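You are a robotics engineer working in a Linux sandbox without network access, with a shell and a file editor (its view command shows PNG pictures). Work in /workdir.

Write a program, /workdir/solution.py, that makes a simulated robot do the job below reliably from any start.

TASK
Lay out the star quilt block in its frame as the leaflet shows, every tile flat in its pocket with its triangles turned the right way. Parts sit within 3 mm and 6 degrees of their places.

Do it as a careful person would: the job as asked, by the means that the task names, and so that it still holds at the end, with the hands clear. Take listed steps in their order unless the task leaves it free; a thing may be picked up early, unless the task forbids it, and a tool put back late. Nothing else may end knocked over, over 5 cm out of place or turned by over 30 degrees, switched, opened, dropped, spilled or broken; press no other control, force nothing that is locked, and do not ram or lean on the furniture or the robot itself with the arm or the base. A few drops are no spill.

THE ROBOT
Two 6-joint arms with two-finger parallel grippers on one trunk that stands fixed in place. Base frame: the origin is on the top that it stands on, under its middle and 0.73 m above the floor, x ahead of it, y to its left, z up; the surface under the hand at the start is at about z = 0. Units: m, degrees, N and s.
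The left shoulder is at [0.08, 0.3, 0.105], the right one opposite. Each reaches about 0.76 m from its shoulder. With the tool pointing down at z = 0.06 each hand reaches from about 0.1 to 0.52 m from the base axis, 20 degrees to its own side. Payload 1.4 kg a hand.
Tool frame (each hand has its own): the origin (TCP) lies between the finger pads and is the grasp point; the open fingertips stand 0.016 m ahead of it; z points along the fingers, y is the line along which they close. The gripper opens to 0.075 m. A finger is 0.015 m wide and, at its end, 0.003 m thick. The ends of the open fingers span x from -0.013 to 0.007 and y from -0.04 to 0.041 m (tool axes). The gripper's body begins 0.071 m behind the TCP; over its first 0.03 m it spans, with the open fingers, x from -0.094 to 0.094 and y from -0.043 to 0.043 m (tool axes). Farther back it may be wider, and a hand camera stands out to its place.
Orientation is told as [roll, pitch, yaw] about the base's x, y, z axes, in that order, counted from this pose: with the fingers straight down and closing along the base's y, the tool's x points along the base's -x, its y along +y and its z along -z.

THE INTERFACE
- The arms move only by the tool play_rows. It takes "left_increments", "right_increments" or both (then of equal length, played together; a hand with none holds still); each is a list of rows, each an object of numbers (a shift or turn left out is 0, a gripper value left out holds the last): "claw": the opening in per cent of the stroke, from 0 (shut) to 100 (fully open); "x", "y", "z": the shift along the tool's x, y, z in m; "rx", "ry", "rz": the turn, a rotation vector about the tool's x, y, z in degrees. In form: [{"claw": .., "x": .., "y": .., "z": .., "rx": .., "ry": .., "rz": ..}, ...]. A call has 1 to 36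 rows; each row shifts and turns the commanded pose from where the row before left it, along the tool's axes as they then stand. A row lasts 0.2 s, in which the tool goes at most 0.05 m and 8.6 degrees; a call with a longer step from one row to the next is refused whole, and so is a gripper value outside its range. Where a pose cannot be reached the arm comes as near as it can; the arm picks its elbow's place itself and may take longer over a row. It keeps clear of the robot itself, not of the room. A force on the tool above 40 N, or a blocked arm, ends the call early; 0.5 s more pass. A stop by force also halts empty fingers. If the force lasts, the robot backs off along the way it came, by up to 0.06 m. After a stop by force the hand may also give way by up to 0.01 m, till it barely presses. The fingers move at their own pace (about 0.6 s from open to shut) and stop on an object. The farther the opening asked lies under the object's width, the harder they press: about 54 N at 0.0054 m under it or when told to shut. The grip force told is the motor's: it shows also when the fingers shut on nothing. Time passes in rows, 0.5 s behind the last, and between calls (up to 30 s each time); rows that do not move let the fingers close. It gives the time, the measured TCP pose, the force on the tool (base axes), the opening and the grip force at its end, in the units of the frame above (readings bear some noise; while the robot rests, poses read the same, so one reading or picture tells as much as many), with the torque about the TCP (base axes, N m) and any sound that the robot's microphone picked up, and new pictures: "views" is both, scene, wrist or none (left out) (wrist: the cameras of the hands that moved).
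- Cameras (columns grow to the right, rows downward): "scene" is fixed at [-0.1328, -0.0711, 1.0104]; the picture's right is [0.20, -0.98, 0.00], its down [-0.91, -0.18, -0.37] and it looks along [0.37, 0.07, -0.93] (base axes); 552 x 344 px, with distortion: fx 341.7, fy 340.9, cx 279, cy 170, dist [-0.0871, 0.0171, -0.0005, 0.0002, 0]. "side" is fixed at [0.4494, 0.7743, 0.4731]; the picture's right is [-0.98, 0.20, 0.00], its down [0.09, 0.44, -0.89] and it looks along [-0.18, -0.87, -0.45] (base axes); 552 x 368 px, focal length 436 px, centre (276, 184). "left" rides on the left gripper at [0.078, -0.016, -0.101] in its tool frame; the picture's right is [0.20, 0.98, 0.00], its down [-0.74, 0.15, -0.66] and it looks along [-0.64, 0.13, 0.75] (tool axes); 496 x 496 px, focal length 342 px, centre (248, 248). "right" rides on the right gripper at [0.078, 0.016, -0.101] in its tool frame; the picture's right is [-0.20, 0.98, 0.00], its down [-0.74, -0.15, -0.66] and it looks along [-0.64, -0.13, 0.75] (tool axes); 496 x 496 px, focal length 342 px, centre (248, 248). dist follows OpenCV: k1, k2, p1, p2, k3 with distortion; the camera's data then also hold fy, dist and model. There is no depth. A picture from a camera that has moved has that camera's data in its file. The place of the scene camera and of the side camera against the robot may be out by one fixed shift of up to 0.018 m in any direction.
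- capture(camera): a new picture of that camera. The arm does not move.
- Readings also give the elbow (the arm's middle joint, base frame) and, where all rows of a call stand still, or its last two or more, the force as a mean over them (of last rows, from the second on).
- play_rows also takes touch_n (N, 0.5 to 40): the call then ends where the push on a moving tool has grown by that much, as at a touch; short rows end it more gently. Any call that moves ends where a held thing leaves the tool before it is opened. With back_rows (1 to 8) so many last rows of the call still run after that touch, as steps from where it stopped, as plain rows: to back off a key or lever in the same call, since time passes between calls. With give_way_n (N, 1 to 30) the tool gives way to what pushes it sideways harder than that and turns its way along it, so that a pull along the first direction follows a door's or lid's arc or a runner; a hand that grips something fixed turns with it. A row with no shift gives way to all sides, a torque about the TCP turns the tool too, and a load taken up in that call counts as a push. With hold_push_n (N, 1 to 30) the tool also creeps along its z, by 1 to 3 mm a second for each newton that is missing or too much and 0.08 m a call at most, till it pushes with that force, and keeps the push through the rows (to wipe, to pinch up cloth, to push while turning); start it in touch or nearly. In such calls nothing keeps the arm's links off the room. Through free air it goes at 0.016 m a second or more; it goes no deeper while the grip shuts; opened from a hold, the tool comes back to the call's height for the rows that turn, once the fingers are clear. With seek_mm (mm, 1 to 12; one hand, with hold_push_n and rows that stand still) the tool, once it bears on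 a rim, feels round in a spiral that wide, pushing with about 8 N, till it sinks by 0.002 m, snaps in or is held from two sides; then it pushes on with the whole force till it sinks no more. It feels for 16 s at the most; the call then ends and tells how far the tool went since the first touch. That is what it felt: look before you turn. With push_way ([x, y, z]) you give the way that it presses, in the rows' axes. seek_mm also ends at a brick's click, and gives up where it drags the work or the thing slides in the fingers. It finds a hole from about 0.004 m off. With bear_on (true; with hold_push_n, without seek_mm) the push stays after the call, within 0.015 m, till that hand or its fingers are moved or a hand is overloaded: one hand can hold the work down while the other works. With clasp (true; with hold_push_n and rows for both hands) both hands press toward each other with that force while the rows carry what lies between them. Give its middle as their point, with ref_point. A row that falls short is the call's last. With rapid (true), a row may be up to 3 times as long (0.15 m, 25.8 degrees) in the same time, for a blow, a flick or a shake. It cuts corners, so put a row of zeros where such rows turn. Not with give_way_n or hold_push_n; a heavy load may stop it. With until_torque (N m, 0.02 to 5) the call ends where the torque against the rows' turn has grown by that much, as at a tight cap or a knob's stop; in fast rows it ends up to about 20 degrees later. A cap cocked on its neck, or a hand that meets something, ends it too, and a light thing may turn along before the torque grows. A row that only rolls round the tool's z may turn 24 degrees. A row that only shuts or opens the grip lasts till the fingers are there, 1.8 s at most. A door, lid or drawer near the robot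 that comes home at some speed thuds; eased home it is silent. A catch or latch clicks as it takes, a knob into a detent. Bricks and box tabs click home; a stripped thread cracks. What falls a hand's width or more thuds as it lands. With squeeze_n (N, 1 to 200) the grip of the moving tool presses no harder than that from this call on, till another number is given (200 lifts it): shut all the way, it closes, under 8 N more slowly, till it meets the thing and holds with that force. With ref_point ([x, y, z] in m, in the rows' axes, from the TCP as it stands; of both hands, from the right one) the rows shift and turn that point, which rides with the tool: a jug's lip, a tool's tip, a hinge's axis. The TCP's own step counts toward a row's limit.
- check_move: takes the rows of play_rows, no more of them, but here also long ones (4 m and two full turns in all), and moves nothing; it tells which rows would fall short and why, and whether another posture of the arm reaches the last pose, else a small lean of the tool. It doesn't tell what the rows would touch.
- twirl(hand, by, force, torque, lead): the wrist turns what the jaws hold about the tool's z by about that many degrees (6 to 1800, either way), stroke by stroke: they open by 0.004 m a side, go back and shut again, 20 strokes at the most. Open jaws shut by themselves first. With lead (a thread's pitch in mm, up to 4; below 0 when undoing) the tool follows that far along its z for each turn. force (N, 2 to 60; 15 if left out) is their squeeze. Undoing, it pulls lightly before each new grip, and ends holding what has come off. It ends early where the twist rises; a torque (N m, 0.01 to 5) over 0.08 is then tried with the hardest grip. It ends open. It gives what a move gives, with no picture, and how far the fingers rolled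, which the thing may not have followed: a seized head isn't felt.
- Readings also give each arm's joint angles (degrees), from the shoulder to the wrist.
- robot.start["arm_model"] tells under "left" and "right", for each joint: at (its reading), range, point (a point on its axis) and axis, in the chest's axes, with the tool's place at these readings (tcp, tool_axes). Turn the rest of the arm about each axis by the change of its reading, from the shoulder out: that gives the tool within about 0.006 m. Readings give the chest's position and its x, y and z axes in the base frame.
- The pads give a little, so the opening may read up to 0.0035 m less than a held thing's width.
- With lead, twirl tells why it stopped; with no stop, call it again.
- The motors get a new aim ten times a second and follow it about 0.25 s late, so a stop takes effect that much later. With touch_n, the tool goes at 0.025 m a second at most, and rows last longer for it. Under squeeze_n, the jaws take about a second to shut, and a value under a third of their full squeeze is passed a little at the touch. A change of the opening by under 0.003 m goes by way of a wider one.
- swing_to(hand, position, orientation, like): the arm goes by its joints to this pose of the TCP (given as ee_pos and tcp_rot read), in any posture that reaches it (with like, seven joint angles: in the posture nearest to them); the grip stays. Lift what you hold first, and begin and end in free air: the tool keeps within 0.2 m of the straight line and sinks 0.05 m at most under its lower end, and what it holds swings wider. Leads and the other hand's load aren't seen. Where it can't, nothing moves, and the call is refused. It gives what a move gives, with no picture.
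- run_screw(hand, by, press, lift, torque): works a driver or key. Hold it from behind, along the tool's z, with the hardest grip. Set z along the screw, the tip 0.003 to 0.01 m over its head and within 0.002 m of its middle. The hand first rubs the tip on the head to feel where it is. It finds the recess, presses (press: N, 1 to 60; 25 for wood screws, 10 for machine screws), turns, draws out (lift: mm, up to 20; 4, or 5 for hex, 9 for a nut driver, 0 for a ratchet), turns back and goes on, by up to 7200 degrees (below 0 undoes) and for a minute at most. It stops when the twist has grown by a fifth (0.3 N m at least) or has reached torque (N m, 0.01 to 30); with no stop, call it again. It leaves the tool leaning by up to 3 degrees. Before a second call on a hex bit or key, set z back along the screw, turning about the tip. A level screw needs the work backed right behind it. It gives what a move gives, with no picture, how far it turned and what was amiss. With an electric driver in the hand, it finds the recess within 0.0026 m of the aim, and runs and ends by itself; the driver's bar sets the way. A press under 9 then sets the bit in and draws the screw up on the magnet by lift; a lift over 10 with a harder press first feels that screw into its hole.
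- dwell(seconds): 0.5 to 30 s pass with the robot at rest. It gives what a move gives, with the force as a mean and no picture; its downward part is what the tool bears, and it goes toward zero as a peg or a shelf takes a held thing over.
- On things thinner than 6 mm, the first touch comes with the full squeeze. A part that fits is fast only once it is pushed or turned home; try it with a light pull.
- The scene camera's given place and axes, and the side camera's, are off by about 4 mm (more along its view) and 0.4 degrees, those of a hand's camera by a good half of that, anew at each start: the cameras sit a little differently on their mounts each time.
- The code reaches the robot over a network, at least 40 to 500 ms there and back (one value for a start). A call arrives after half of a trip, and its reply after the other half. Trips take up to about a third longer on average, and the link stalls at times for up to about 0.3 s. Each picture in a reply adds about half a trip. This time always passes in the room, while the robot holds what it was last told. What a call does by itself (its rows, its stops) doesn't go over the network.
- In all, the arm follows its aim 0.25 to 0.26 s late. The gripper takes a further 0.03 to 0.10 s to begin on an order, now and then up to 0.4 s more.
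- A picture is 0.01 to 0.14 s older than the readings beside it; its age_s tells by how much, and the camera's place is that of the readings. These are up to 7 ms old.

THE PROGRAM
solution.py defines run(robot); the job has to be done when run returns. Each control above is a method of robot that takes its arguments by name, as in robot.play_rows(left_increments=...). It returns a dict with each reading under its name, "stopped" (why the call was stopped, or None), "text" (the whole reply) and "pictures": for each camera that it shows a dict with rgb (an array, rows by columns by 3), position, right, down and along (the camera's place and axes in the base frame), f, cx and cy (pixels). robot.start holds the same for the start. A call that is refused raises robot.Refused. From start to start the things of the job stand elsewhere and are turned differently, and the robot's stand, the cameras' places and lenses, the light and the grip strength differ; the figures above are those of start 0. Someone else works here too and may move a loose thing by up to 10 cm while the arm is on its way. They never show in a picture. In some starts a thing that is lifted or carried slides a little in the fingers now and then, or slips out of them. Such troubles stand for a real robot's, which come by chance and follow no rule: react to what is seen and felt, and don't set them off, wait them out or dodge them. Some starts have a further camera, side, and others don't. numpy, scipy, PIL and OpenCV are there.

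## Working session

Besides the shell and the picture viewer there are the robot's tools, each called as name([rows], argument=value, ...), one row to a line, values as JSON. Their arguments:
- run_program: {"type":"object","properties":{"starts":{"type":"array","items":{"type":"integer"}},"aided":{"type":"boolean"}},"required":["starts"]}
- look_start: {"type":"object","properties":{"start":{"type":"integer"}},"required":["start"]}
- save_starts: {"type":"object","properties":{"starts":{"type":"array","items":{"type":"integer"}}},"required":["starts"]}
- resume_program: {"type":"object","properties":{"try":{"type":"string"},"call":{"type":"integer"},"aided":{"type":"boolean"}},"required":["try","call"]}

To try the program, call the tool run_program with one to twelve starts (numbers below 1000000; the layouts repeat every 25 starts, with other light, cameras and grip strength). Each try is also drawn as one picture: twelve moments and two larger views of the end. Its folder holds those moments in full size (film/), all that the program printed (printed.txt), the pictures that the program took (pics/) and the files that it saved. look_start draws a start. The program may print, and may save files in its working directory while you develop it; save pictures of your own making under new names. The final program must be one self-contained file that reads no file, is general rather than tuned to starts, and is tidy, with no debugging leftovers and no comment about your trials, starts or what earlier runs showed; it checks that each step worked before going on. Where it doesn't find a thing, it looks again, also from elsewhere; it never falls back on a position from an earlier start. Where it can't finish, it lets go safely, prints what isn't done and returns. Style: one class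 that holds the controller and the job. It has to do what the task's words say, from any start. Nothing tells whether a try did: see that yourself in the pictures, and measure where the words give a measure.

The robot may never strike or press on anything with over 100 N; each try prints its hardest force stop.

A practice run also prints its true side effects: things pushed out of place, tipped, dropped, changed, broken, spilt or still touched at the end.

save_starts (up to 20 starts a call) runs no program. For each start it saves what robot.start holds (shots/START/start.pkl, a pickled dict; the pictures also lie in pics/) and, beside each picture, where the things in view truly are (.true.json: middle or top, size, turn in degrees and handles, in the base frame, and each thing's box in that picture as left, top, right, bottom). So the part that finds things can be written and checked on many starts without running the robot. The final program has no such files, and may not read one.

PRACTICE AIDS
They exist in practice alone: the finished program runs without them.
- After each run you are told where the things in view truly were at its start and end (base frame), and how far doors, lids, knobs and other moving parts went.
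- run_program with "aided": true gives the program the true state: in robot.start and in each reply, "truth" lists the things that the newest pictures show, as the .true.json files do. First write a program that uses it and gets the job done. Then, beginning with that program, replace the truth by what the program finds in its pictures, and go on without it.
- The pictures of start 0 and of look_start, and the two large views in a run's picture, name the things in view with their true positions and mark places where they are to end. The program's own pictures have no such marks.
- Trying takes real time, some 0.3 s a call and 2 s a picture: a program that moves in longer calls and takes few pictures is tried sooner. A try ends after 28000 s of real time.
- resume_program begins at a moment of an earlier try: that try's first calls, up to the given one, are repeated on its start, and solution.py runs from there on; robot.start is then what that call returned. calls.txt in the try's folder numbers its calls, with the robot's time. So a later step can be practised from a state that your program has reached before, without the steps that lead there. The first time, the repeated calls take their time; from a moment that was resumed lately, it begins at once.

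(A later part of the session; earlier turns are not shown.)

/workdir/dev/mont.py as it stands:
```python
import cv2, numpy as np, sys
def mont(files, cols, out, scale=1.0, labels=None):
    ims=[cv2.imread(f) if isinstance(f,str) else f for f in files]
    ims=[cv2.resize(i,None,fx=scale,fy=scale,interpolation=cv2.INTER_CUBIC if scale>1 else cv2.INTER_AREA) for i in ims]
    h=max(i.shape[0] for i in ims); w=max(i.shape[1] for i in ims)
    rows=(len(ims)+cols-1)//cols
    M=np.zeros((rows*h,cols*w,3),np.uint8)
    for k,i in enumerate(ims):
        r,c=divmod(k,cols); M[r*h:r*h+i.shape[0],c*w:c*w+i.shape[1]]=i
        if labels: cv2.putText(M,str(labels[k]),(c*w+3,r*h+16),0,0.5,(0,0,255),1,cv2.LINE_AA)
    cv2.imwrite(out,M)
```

```bash
cd /workdir; ls runs/004_start13 runs/004_start13/pics | head -70; cut -c1-200 runs/004_start13/printed.txt | head -75
```

```text
runs/004_start13:
calls.txt
film
film.png
log.pkl
pics
printed.txt
solution.py

runs/004_start13/pics:
000_left.json
000_left.png
000_right.json
000_right.png
000_scene.json
000_scene.png
000_side.json
000_side.png
004_right.json
004_right.png
005_right.json
005_right.png
005_scene.json
005_scene.png
006_right.json
006_right.png
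007_right.json
007_right.png
063_right.json
063_right.png
065_right.json
065_right.png
066_right.json
066_right.png
066_scene.json
066_scene.png
067_right.json
067_right.png
067_scene.json
067_scene.png
068_right.json
068_right.png
068_scene.json
068_scene.png
069_side.json
069_side.png
1 zero t0.8 cmd [ 398.5 -296.6  118.7] err [0.  0.2 0. ] rot [0. 0. 0.] F [-0.9, -0.3, -0.1] q [0.4, 26.6, 0.0, 73.4, 81.8, 89.7, 0.4] w 0.075 
clock: 0.8
left_ee_pos: [0.3982, 0.2963, 0.1121]
left_tcp_rot: [-0.4, 0.8, 0.0]
left_ft_force: [-1.1, -0.1, -0.1]
left_mean force: [0.21, 0.07, 0.0]
left_torque: [-0.02, -0.03, -0.02]
left_width: 0.075
left_finger_force: 0.1
left_joint angles: [0.4, 25.5, 0.0, 76.4, 79.0, 89.6, 0.4]
left_elbow: [0.194, 0.299, 0.3429]
right_ee_pos: [0.3985, -0.2964, 0.1187]
right_tcp_rot: [0.3, 1.8, 0.0]
right_ft_force: [-0.9, -0.3, -0.1]
right_mean force: [0.26, 0.34, -0.2]
right_torque: [0.03, 0.02, -0.01]
right_width: 0.075
right_finger_force: 0.0
right_joint angles: [0.4, 26.6, 0.0, 73.4, 81.8, 89.7, 0.4]
right_elbow: [0.1979, -0.2989, 0.341]
right joints allow a turn about the tool's z of: [120.0, -120.0]
chest position: [-0.0001, -0.0, 0.105]
chest axes: [[1.0, 0.0, 0.0], [0.0, 1.0, 0.0], [0.0, 0.0, 1.0]]
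dict_keys(['stopped', 'text', 'clock', 'left_ee_pos', 'left_tcp_rot', 'left_ft_force', 'left_mean force', 'left_torque', 'left_width', 'left_finger_force', 'left_joint angles', 'left_elbow', 'right_ee
2 zero t1.6 cmd [ 398.5 -296.6  118.7] err [0.  0.2 0. ] rot [0. 0. 0.] F [-0.4, -0.4, 0.4] q [0.4, 26.6, 0.0, 73.4, 81.8, 89.7, 0.4] w 0.075 
{'stopped': None, 'text': 'right hand would fall short: row 1 (row 1: joint 4 at its end (1 is at the shoulder); short by 0.258 m and 0.0 degrees; no clear posture reaches the last pose from here)', '
4  t3.0 cmd [ 330. -250.  140.] err [ 3.  -0.3 -2.5] rot [0.1 0.6 0.1] F [5.4, -0.2, 2.4] q [8.8, 11.2, 0.0, 89.5, 79.8, 89.8, 8.7] w 0.075 
5  t5.0 cmd [330. -60. 120.] err [ 0.9 -0.5  1.5] rot [0.5 0.1 0.1] F [-5.5, -5.0, -4.1] q [37.1, 27.9, 0.0, 70.6, 81.3, 89.5, 36.9] w 0.075 
6  t6.9 cmd [300. -30. 120.] err [ 0.8 -0.2  0.2] rot [ 0.5 -0.3 -0.4] F [4.7, 3.8, 2.2] q [46.2, 29.6, 0.0, 68.2, 81.7, 89.8, 16.6] w 0.075 
7  t8.6 cmd [300. -30.  70.] err [-0.9 -0.5 -1.8] rot [-0.1  0.2  0.2] F [3.4, 4.1, 0.5] q [43.5, 27.5, 0.0, 83.3, 69.5, 89.9, 43.4] w 0.075 
8 ax0 t9.5 cmd [301. -30.  70.] err [-1.5 -1.4 -1.9] rot [-0.2  0.3  0.1] F [0.3, 0.1, -0.2] q [43.5, 27.5, 0.0, 83.3, 69.6, 90.0, 43.3] w 0.075 
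9 ax0 t10.3 cmd [302. -30.  70.] err [-2.  -1.4 -1.8] rot [-0.2  0.3  0.1] F [-1.1, -1.4, -1.0] q [43.4, 27.5, 0.0, 83.3, 69.5, 90.0, 43.3] w 0.075 
10 ax0 t11.1 cmd [303. -30.  70.] err [-1.3 -1.3 -1.1] rot [-0.1  0.1  0. ] F [-3.6, -3.9, -2.1] q [43.2, 27.6, 0.0, 83.0, 69.6, 90.0, 43.3] w 0.075 
11 ax0 t12.0 cmd [304. -30.  70.] err [-0.8 -1.4 -0.3] rot [ 0.1 -0.  -0.1] F [-2.7, -1.9, -0.7] q [43.1, 27.6, 0.0, 82.8, 69.6, 90.0, 43.1] w 0.075 
12 ax0 t12.8 cmd [305. -30.  70.] err [-0.7 -0.2 -0.2] rot [ 0.2 -0.1 -0.1] F [-1.8, -1.7, -1.0] q [43.1, 27.8, 0.0, 82.3, 69.6, 90.0, 43.2] w 0.075 
13 ax0 t13.7 cmd [306. -30.  70.] err [-0.4  0.7 -0.4] rot [ 0.2 -0.2 -0.1] F [-1.2, -1.4, 0.3] q [43.0, 28.1, 0.0, 81.9, 69.7, 90.0, 43.1] w 0.075 
14 ax0 t14.5 cmd [307. -30.  70.] err [-1.2  0.6 -0.4] rot [ 0.2 -0.2 -0.1] F [-1.9, -0.9, -0.8] q [43.0, 28.1, 0.0, 81.9, 69.7, 90.0, 43.1] w 0.075 
15 ax0 t15.3 cmd [308. -30.  70.] err [-0.7  0.4  0.8] rot [ 0.3 -0.2 -0.2] F [-1.7, -2.0, -0.2] q [42.9, 28.3, 0.0, 81.4, 69.9, 90.0, 43.0] w 0.075 
16 ax0 t16.1 cmd [307. -30.  70.] err [0.1 0.9 1. ] rot [ 0.3 -0.3 -0.1] F [-0.4, 0.7, 0.5] q [42.9, 28.3, 0.0, 81.4, 69.9, 90.0, 43.1] w 0.075 
17 ax0 t16.9 cmd [306. -30.  70.] err [0.9 0.3 0.5] rot [ 0.2 -0.2 -0.1] F [0.4, 1.2, 0.1] q [42.9, 28.2, 0.0, 81.6, 69.9, 90.0, 43.0] w 0.075 
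18 ax0 t17.8 cmd [305. -30.  70.] err [ 0.2 -0.1 -0.7] rot [0. 0. 0.] F [0.8, 0.7, 1.8] q [43.0, 28.2, 0.0, 81.9, 69.9, 90.0, 43.1] w 0.075 
19 ax0 t18.6 cmd [304. -30.  70.] err [ 0.7 -0.1 -1. ] rot [0.  0.1 0. ] F [1.1, 0.8, 1.0] q [43.1, 28.2, 0.0, 82.0, 69.9, 90.0, 43.1] w 0.075 
20 ax0 t19.4 cmd [303. -30.  70.] err [ 1.2  0.  -0.7] rot [-0.1  0.1  0. ] F [1.6, 1.6, 0.4] q [43.1, 28.2, 0.0, 82.0, 69.9, 90.0, 43.1] w 0.075 
21 ax0 t20.2 cmd [302. -30.  70.] err [ 1.3  0.5 -1.1] rot [-0.1  0.2  0. ] F [1.7, 0.5, 0.3] q [43.3, 28.2, 0.0, 82.1, 69.9, 90.0, 43.3] w 0.075 
22 ax0 t21.0 cmd [301. -30.  70.] err [ 0.5 -0.2 -2.2] rot [-0.3  0.3  0. ] F [2.3, 2.1, 1.0] q [43.3, 28.1, 0.0, 82.5, 69.9, 90.0, 43.4] w 0.075 
23 ax0 t21.8 cmd [300. -30.  70.] err [ 1.5 -0.3 -2.3] rot [-0.3  0.4  0. ] F [1.8, 1.6, 0.7] q [43.3, 28.1, 0.0, 82.5, 69.9, 90.0, 43.4] w 0.075 
24 ax1 t22.7 cmd [300. -29.  70.] err [ 1.5 -1.3 -2.3] rot [-0.3  0.4  0. ] F [1.2, 0.7, 0.6] q [43.3, 28.1, 0.0, 82.5, 69.9, 90.0, 43.4] w 0.075 
25 ax1 t23.5 cmd [300. -28.  70.] err [ 0.9 -1.6 -2.3] rot [-0.3  0.4  0. ] F [1.3, 0.8, 0.0] q [43.5, 28.1, 0.0, 82.5, 69.9, 90.0, 43.6] w 0.075 
26 ax1 t24.3 cmd [300. -27.  70.] err [ 0.5 -2.1 -2.3] rot [-0.3  0.4  0. ] F [0.3, 0.0, -0.4] q [43.6, 28.1, 0.0, 82.5, 69.9, 90.0, 43.6] w 0.075 
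27 ax1 t25.1 cmd [300. -26.  70.] err [-0.1 -2.5 -2.2] rot [-0.3  0.4  0. ] F [0.2, -0.9, -1.5] q [43.7, 28.1, 0.0, 82.5, 69.9, 90.0, 43.7] w 0.075 
28 ax1 t25.9 cmd [300. -25.  70.] err [-0.8 -2.7 -2.2] rot [-0.3  0.4  0. ] F [0.9, 0.3, -0.9] q [43.8, 28.1, 0.0, 82.5, 69.9, 90.0, 43.9] w 0.075 
29 ax1 t26.8 cmd [300. -24.  70.] err [-1.8 -3.  -2. ] rot [-0.4  0.4  0. ] F [-4.1, -5.8, -2.4] q [44.0, 28.2, 0.0, 82.4, 70.0, 90.0, 44.1] w 0.075 
30 ax1 t27.6 cmd [300. -23.  70.] err [-1.6 -3.1 -1.8] rot [-0.2  0.3  0. ] F [-0.6, -1.1, -0.8] q [44.1, 28.1, 0.0, 82.4, 69.9, 90.0, 44.1] w 0.075 
31 ax1 t28.4 cmd [300. -22.  70.] err [-0.7 -2.6 -0.5] rot [0.  0.1 0. ] F [-6.4, -4.6, -1.2] q [44.2, 28.2, 0.0, 81.9, 70.0, 90.0, 44.2] w 0.075 
32 ax1 t29.2 cmd [300. -23.  70.] err [-0.5 -1.3 -0.4] rot [0. 0. 0.] F [-1.4, -2.4, -0.6] q [44.2, 28.2, 0.0, 81.9, 69.9, 90.0, 44.2] w 0.075 
33 ax1 t30.0 cmd [300. -24.  70.] err [-0.2 -0.7  0. ] rot [ 0.1 -0.  -0.1] F [1.0, 0.0, 0.6] q [44.1, 28.1, 0.0, 81.9, 69.9, 90.0, 44.2] w 0.075 
34 ax1 t30.8 cmd [300. -25.  70.] err [ 0.  -0.6 -0.7] rot [ 0.   0.1 -0.1] F [0.9, 0.1, 0.1] q [44.0, 28.1, 0.0, 82.1, 69.8, 90.0, 44.2] w 0.075 
35 ax1 t31.7 cmd [300. -26.  70.] err [-0.3 -0.4 -1.3] rot [-0.1  0.2 -0.2] F [0.7, 1.8, 0.9] q [43.9, 28.1, 0.0, 82.3, 69.9, 90.0, 44.1] w 0.075 
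36 ax1 t32.5 cmd [300. -27.  70.] err [-1.  -0.2 -2.5] rot [-0.3  0.3 -0.2] F [1.9, 1.4, 0.4] q [43.9, 28.1, 0.0, 82.6, 69.7, 90.0, 44.1] w 0.075 
37 ax1 t33.3 cmd [300. -28.  70.] err [-0.5 -0.4 -3.1] rot [-0.3  0.4 -0.2] F [0.8, 1.1, 0.0] q [43.7, 28.1, 0.0, 82.7, 69.7, 90.0, 43.9] w 0.075 
38 ax1 t34.1 cmd [300. -29.  70.] err [-0.2 -0.1 -2.2] rot [-0.3  0.3 -0.2] F [1.8, 2.5, 0.1] q [43.6, 27.9, 0.0, 82.8, 69.7, 90.0, 43.8] w 0.075 
39 ax1 t34.9 cmd [300. -30.  70.] err [-1.  -0.7 -1.7] rot [-0.3  0.3 -0.2] F [1.5, 2.4, -0.4] q [43.6, 27.6, 0.0, 83.2, 69.7, 90.0, 43.7] w 0.075 
40 ax2 t35.8 cmd [300. -30.  71.] err [-1.1 -0.7 -2.8] rot [-0.3  0.4 -0.2] F [1.0, 1.3, 0.5] q [43.6, 27.6, 0.0, 83.2, 69.7, 90.0, 43.7] w 0.075 
41 ax2 t36.6 cmd [300. -30.  72.] err [-1.1 -1.1 -3.5] rot [-0.3  0.4 -0.2] F [0.6, 0.4, -1.5] q [43.5, 27.5, 0.0, 83.2, 69.8, 90.0, 43.7] w 0.075 
42 ax2 t37.4 cmd [300. -30.  73.] err [-0.9 -1.  -3.9] rot [-0.2  0.3 -0.1] F [-2.6, -2.4, -0.3] q [43.5, 27.4, 0.0, 83.2, 69.7, 90.0, 43.6] w 0.075 
43 ax2 t38.2 cmd [300. -30.  74.] err [-0.9 -0.2 -3.9] rot [-0.1  0.2  0. ] F [4.9, 3.3, 1.0] q [43.6, 27.4, 0.0, 83.0, 69.8, 90.0, 43.6] w 0.075 
44 ax2 t39.0 cmd [300. -30.  75.] err [-0.5 -0.2 -3. ] rot [-0.2  0.2 -0.1] F [-2.9, -1.6, -1.7] q [43.6, 27.5, 0.0, 82.5, 70.3, 90.0, 43.6] w 0.075 
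45 ax2 t39.9 cmd [300. -30.  76.] err [ 0.6  0.4 -2.4] rot [ 0.   0.  -0.1] F [0.4, -0.1, -0.3] q [43.5, 27.4, 0.0, 82.1, 70.5, 90.0, 43.6] w 0.075 
46 ax2 t40.7 cmd [300. -30.  77.] err [ 0.5  0.  -2.9] rot [-0.1  0.1 -0.1] F [-0.6, 0.3, -0.6] q [43.5, 27.4, 0.0, 82.0, 70.7, 90.0, 43.6] w 0.075 
47 ax2 t41.5 cmd [300. -30.  78.] err [ 0.5 -0.4 -3.9] rot [-0.1  0.1 -0.1] F [-1.2, 0.2, -1.0] q [43.5, 27.4, 0.0, 82.0, 70.7, 90.0, 43.6] w 0.075 
48 ax2 t42.5 cmd [300. -30.  77.] err [ 0.6 -1.  -2.3] rot [-0.1  0.2 -0.2] F [0.4, 0.3, -0.2] q [43.4, 27.4, 0.0, 82.0, 70.9, 90.0, 43.5] w 0.075 
49 ax2 t43.4 cmd [300. -30.  76.] err [ 0.3 -0.7 -1.3] rot [-0.1  0.2 -0.1] F [2.2, 1.4, 0.3] q [43.4, 27.4, 0.0, 82.0, 70.8, 90.0, 43.6] w 0.075 
50 ax2 t44.2 cmd [300. -30.  75.] err [ 0.  -0.5 -1.1] rot [-0.1  0.2 -0.1] F [0.8, 1.3, 0.8] q [43.5, 27.4, 0.0, 82.1, 70.7, 90.0, 43.6] w 0.075 
51 ax2 t45.0 cmd [300. -30.  74.] err [ 0.3 -0.7 -0.2] rot [-0.2  0.2 -0.1] F [0.1, -0.1, -0.6] q [43.4, 27.5, 0.0, 82.1, 70.7, 90.0, 43.5] w 0.075 
52 ax2 t45.8 cmd [300. -30.  73.] err [ 0.7 -0.3  0.3] rot [-0.1  0.1 -0.1] F [1.0, 1.3, 0.9] q [43.4, 27.4, 0.0, 82.2, 70.5, 90.0, 43.5] w 0.075 
```

```bash
cd /workdir; python3 -c "
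import sys; sys.path.insert(0,'dev')
from mont import *
import glob
f=sorted(glob.glob('runs/004_start13/pics/*_right.png'))[1:]
mont(f,3,'view/a.png',1.1,[x[-13:] for x in f])
"
```

```text
(no output)
```

View /workdir/view/a.png

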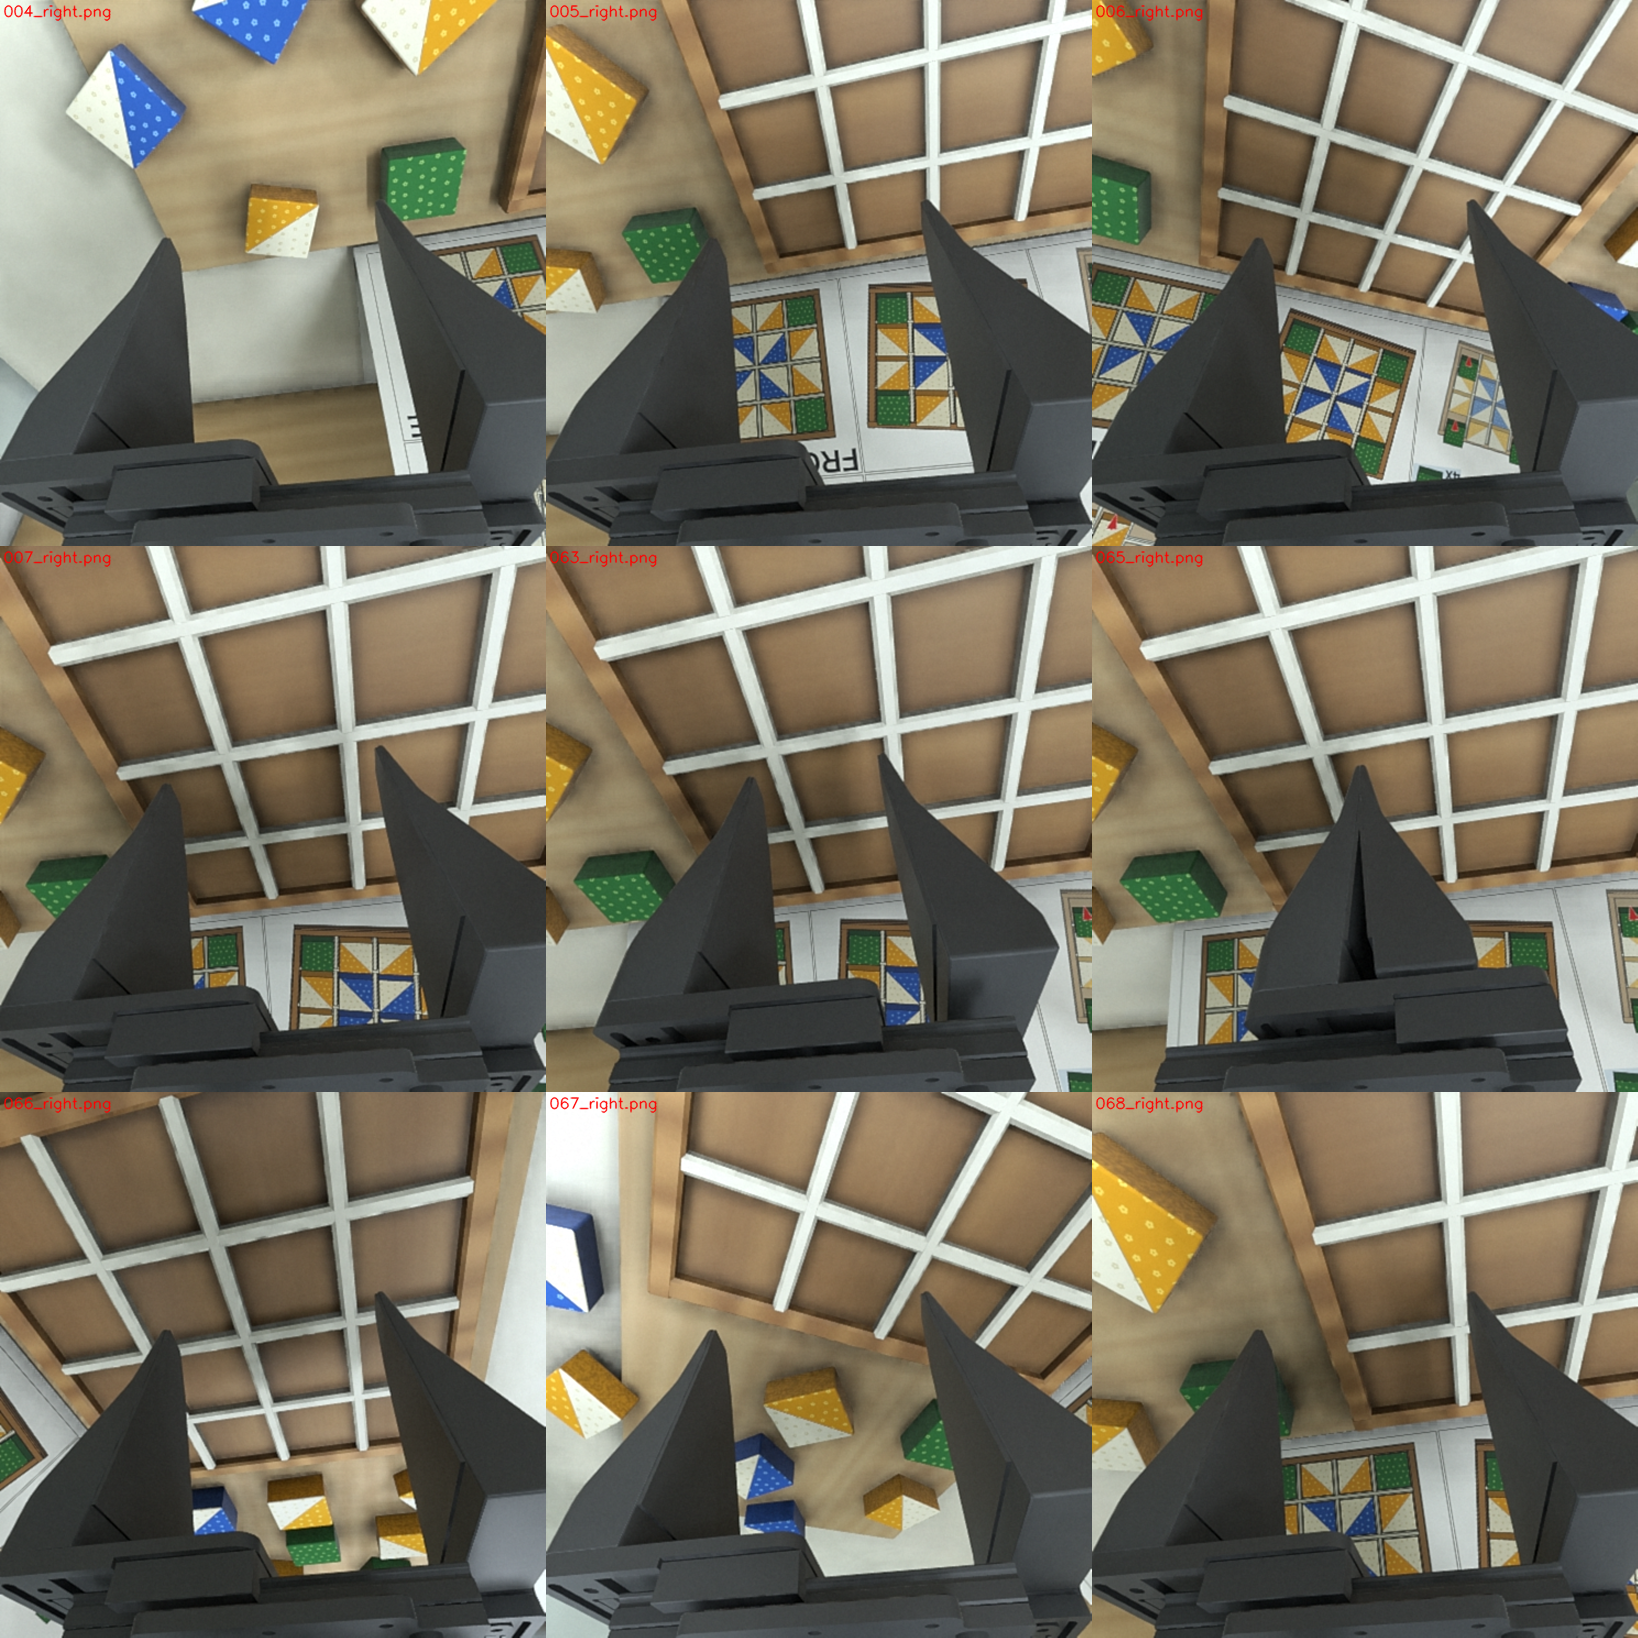

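View /workdir/runs/004_start13/film.png

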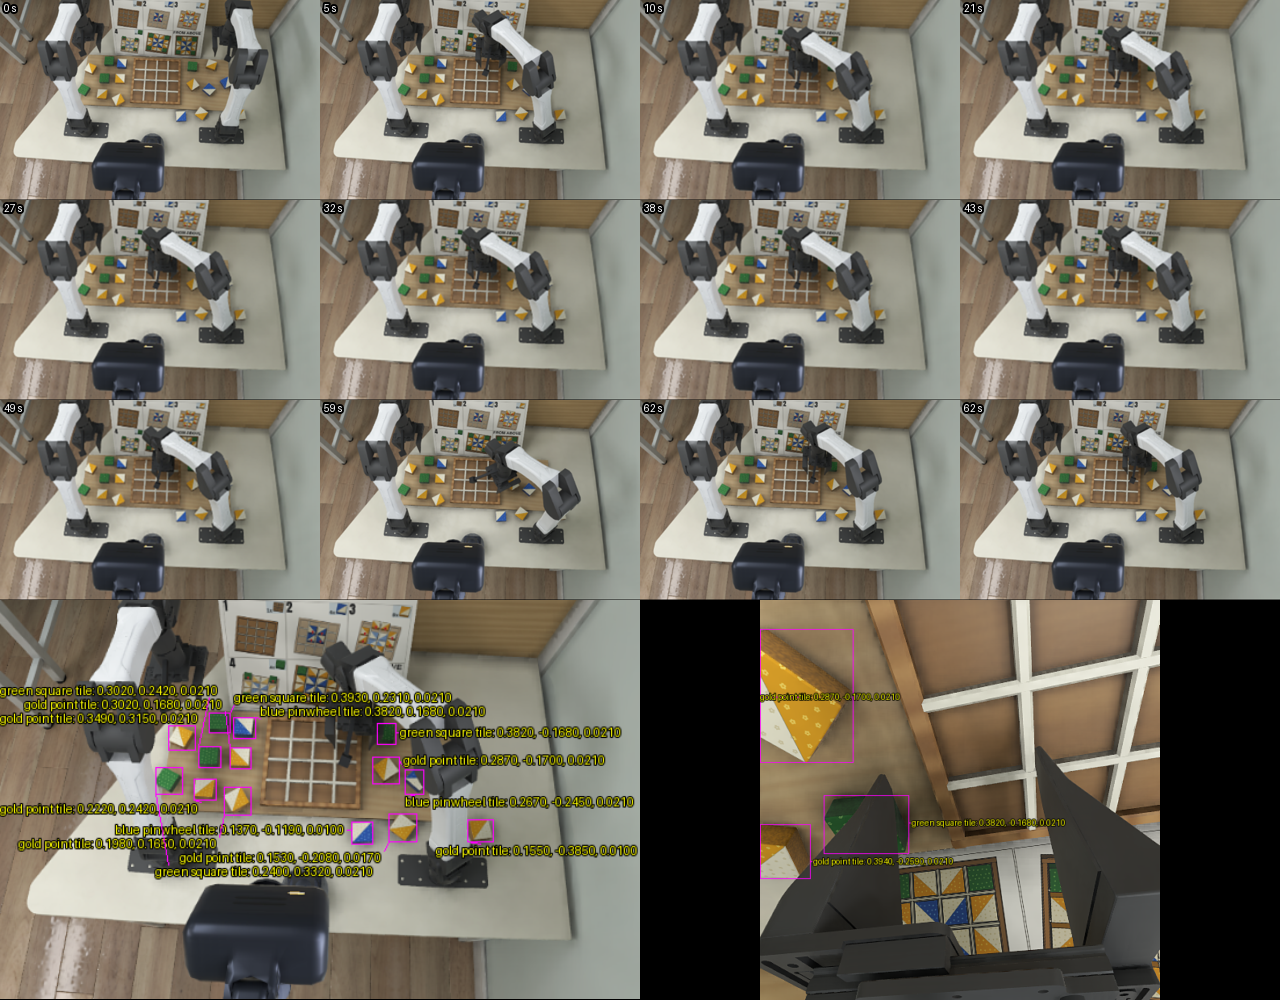

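```bash
cd /workdir; python3 -c "
import sys; sys.path.insert(0,'dev')
from mont import *
a=cv2.imread('runs/004_start13/pics/068_right.png')[0:340,130:496]
b=cv2.imread('runs/004_start13/pics/067_right.png')[0:340,60:426]
mont([a],1,'view/a.png',4)
mont([b],1,'view/b.png',4)
"
```

```text
(no output)
```

View /workdir/view/a.png

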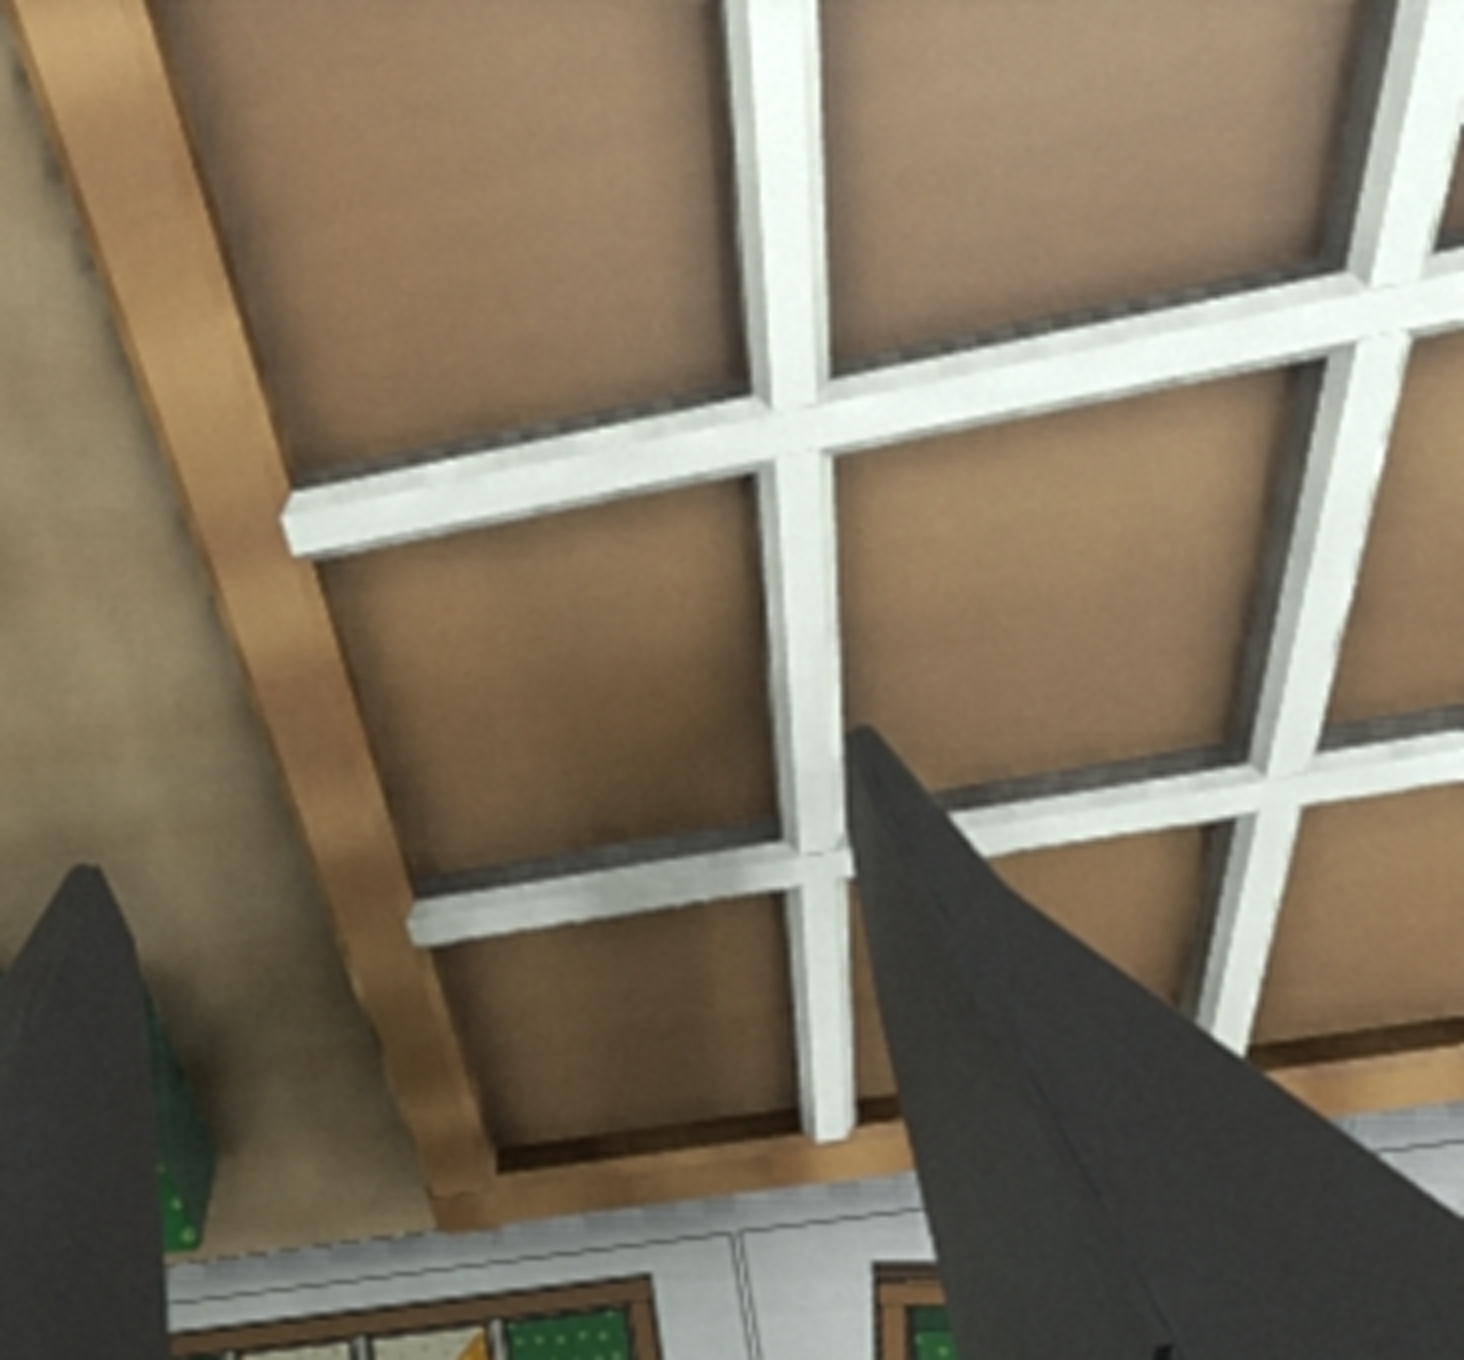

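View /workdir/view/b.png

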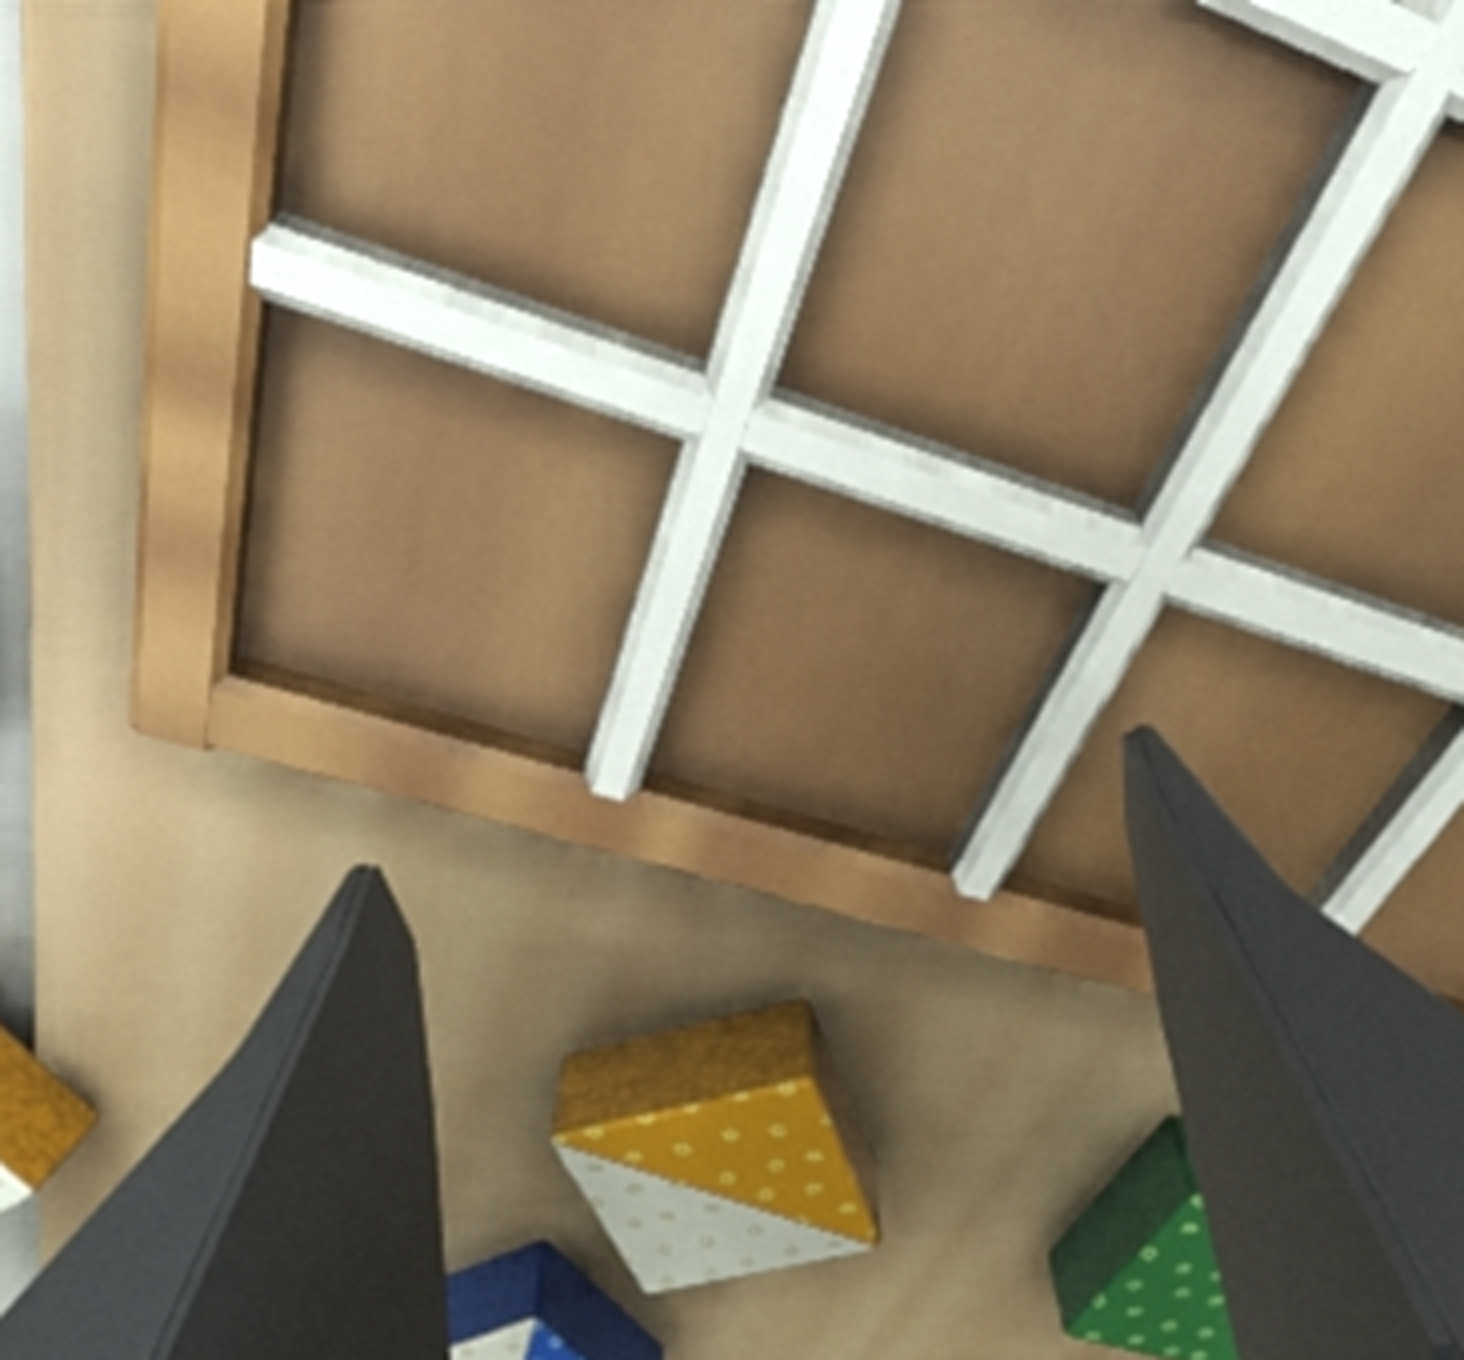

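```bash
cd /workdir; cat > dev/common.py <<'E'
import json,glob,pickle,numpy as np,cv2
from scipy.spatial.transform import Rotation as Rot
def start(s): return pickle.load(open(f'/workdir/shots/{s}/start.pkl','rb'))
def truth(s):
    th={}
    for f in sorted(glob.glob(f'/workdir/shots/{s}/pics/*.true.json')):
        for t in json.load(open(f))['things']: th[(t['name'],tuple(t['centre']))]=t
    return list(th.values())
def proj(pic,P):
    R=np.array([pic['right'],pic['down'],pic['along']]); c=(P-pic['position'])@R.T
    x=c[...,0]/c[...,2];y=c[...,1]/c[...,2]
    if 'dist' in pic:
        k1,k2,p1,p2,k3=pic['dist']; r=x*x+y*y; g=1+r*(k1+r*(k2+r*k3))
        x,y=x*g+2*p1*x*y+p2*(r+2*x*x),y*g+p1*(r+2*y*y)+2*p2*x*y
    return np.stack([pic['f']*x+pic['cx'],pic.get('fy',pic['f'])*y+pic['cy']],-1)
def ortho(pic,z,x0,x1,y0,y1,res):
    X,Y=np.meshgrid(np.arange(x1,x0,-res),np.arange(y1,y0,-res),indexing='ij')
    uv=proj(pic,np.stack([X,Y,np.full_like(X,z)],-1)).astype(np.float32)-0.5
    return cv2.remap(pic['rgb'][...,::-1].copy(),uv[...,0],uv[...,1],cv2.INTER_CUBIC)
E
python3 - <<'E'
import sys; sys.path.insert(0,'/workdir/dev')
from common import *
from mont import mont
ims=[]
for s in range(25):
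    d=start(s); T=truth(s)
    im=ortho(d['pictures']['scene'],0.031,0.0,0.6,-0.7,0.55,0.0025)
    for t in T:
        cv2.circle(im,(int(round((0.55-t['centre'][1])/0.0025)),int(round((0.6-t['centre'][0])/0.0025))),2,(0,0,255),-1)
    ims.append(im)
    print(s,[ (t['centre'][:2],t['yaw']) for t in T if t['name'][:2]=='gr'])
mont(ims[:24],4,'/workdir/view/a.png',0.95,list(range(25)))
E
```

```text
0 [([0.477, 0.246], 3.0), ([0.382, -0.168], 177.0), ([0.302, 0.242], -178.0), ([0.222, 0.316], -177.0)]
1 [([0.392, 0.089], -24.0), ([0.382, -0.368], 177.0), ([0.302, 0.042], -178.0), ([0.163, 0.126], 63.0)]
2 [([0.382, 0.142], -91.0), ([0.382, -0.268], 177.0), ([0.302, 0.142], -178.0), ([0.222, 0.216], -177.0)]
3 [([0.458, 0.36], -175.0), ([0.382, -0.068], 177.0), ([0.302, 0.342], -178.0), ([0.234, 0.431], 120.0)]
4 [([0.407, 0.087], -137.0), ([0.386, -0.356], 24.0), ([0.302, 0.042], -178.0), ([0.217, 0.131], -53.0)]
5 [([0.394, 0.033], 174.0), ([0.382, -0.368], 177.0), ([0.302, 0.042], -178.0), ([0.133, 0.069], 35.0)]
6 [([0.446, 0.096], 0.0), ([0.382, -0.318], 177.0), ([0.352, 0.102], -164.0), ([0.189, 0.166], -67.0)]
7 [([0.391, 0.056], -154.0), ([0.372, -0.356], 53.0), ([0.292, 0.028], 177.0), ([0.191, 0.085], -45.0)]
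8 [([0.396, 0.367], -158.0), ([0.382, -0.068], 177.0), ([0.302, 0.342], -178.0), ([0.193, 0.409], -176.0)]
9 [([0.444, 0.154], -22.0), ([0.382, -0.268], 177.0), ([0.317, 0.154], 155.0), ([0.222, 0.216], -177.0)]
10 [([0.382, 0.142], -91.0), ([0.382, -0.268], 177.0), ([0.302, 0.142], -178.0), ([0.212, 0.174], -10.0)]
11 [([0.365, 0.155], -92.0), ([0.367, -0.281], 175.0), ([0.271, 0.14], 4.0), ([0.225, 0.237], 124.0)]
12 [([0.364, 0.158], 82.0), ([0.397, -0.29], 91.0), ([0.302, 0.142], -178.0), ([0.203, 0.237], -74.0)]
13 [([0.393, 0.231], 91.0), ([0.382, -0.168], 177.0), ([0.302, 0.242], -178.0), ([0.24, 0.332], 65.0)]
14 [([0.427, 0.065], 75.0), ([0.382, -0.368], 177.0), ([0.302, 0.042], -178.0), ([0.222, 0.116], -177.0)]
15 [([0.411, 0.215], 146.0), ([0.382, -0.218], 177.0), ([0.324, 0.201], -155.0), ([0.146, 0.252], 11.0)]
16 [([0.376, 0.3], -155.0), ([0.382, -0.168], 177.0), ([0.302, 0.242], -178.0), ([0.206, 0.339], 76.0)]
17 [([0.455, 0.19], -60.0), ([0.382, -0.268], 177.0), ([0.302, 0.142], -178.0), ([0.177, 0.239], 131.0)]
18 [([0.397, 0.027], -7.0), ([0.382, -0.368], 177.0), ([0.302, 0.042], -178.0), ([0.148, 0.086], -105.0)]
19 [([0.381, 0.361], 91.0), ([0.382, -0.068], 177.0), ([0.302, 0.342], -178.0), ([0.131, 0.431], -21.0)]
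20 [([0.367, 0.362], -174.0), ([0.382, -0.068], 177.0), ([0.289, 0.346], 58.0), ([0.153, 0.434], -54.0)]
21 [([0.399, 0.071], -66.0), ([0.382, -0.368], 177.0), ([0.311, 0.035], 119.0), ([0.147, 0.094], -35.0)]
22 [([0.427, 0.162], -109.0), ([0.382, -0.268], 177.0), ([0.34, 0.136], 54.0), ([0.189, 0.231], -118.0)]
23 [([0.382, 0.242], -91.0), ([0.396, -0.173], -103.0), ([0.256, 0.241], -81.0), ([0.222, 0.316], -177.0)]
24 [([0.382, 0.042], -91.0), ([0.382, -0.368], 177.0), ([0.302, 0.042], -178.0), ([0.145, 0.091], -132.0)]
```

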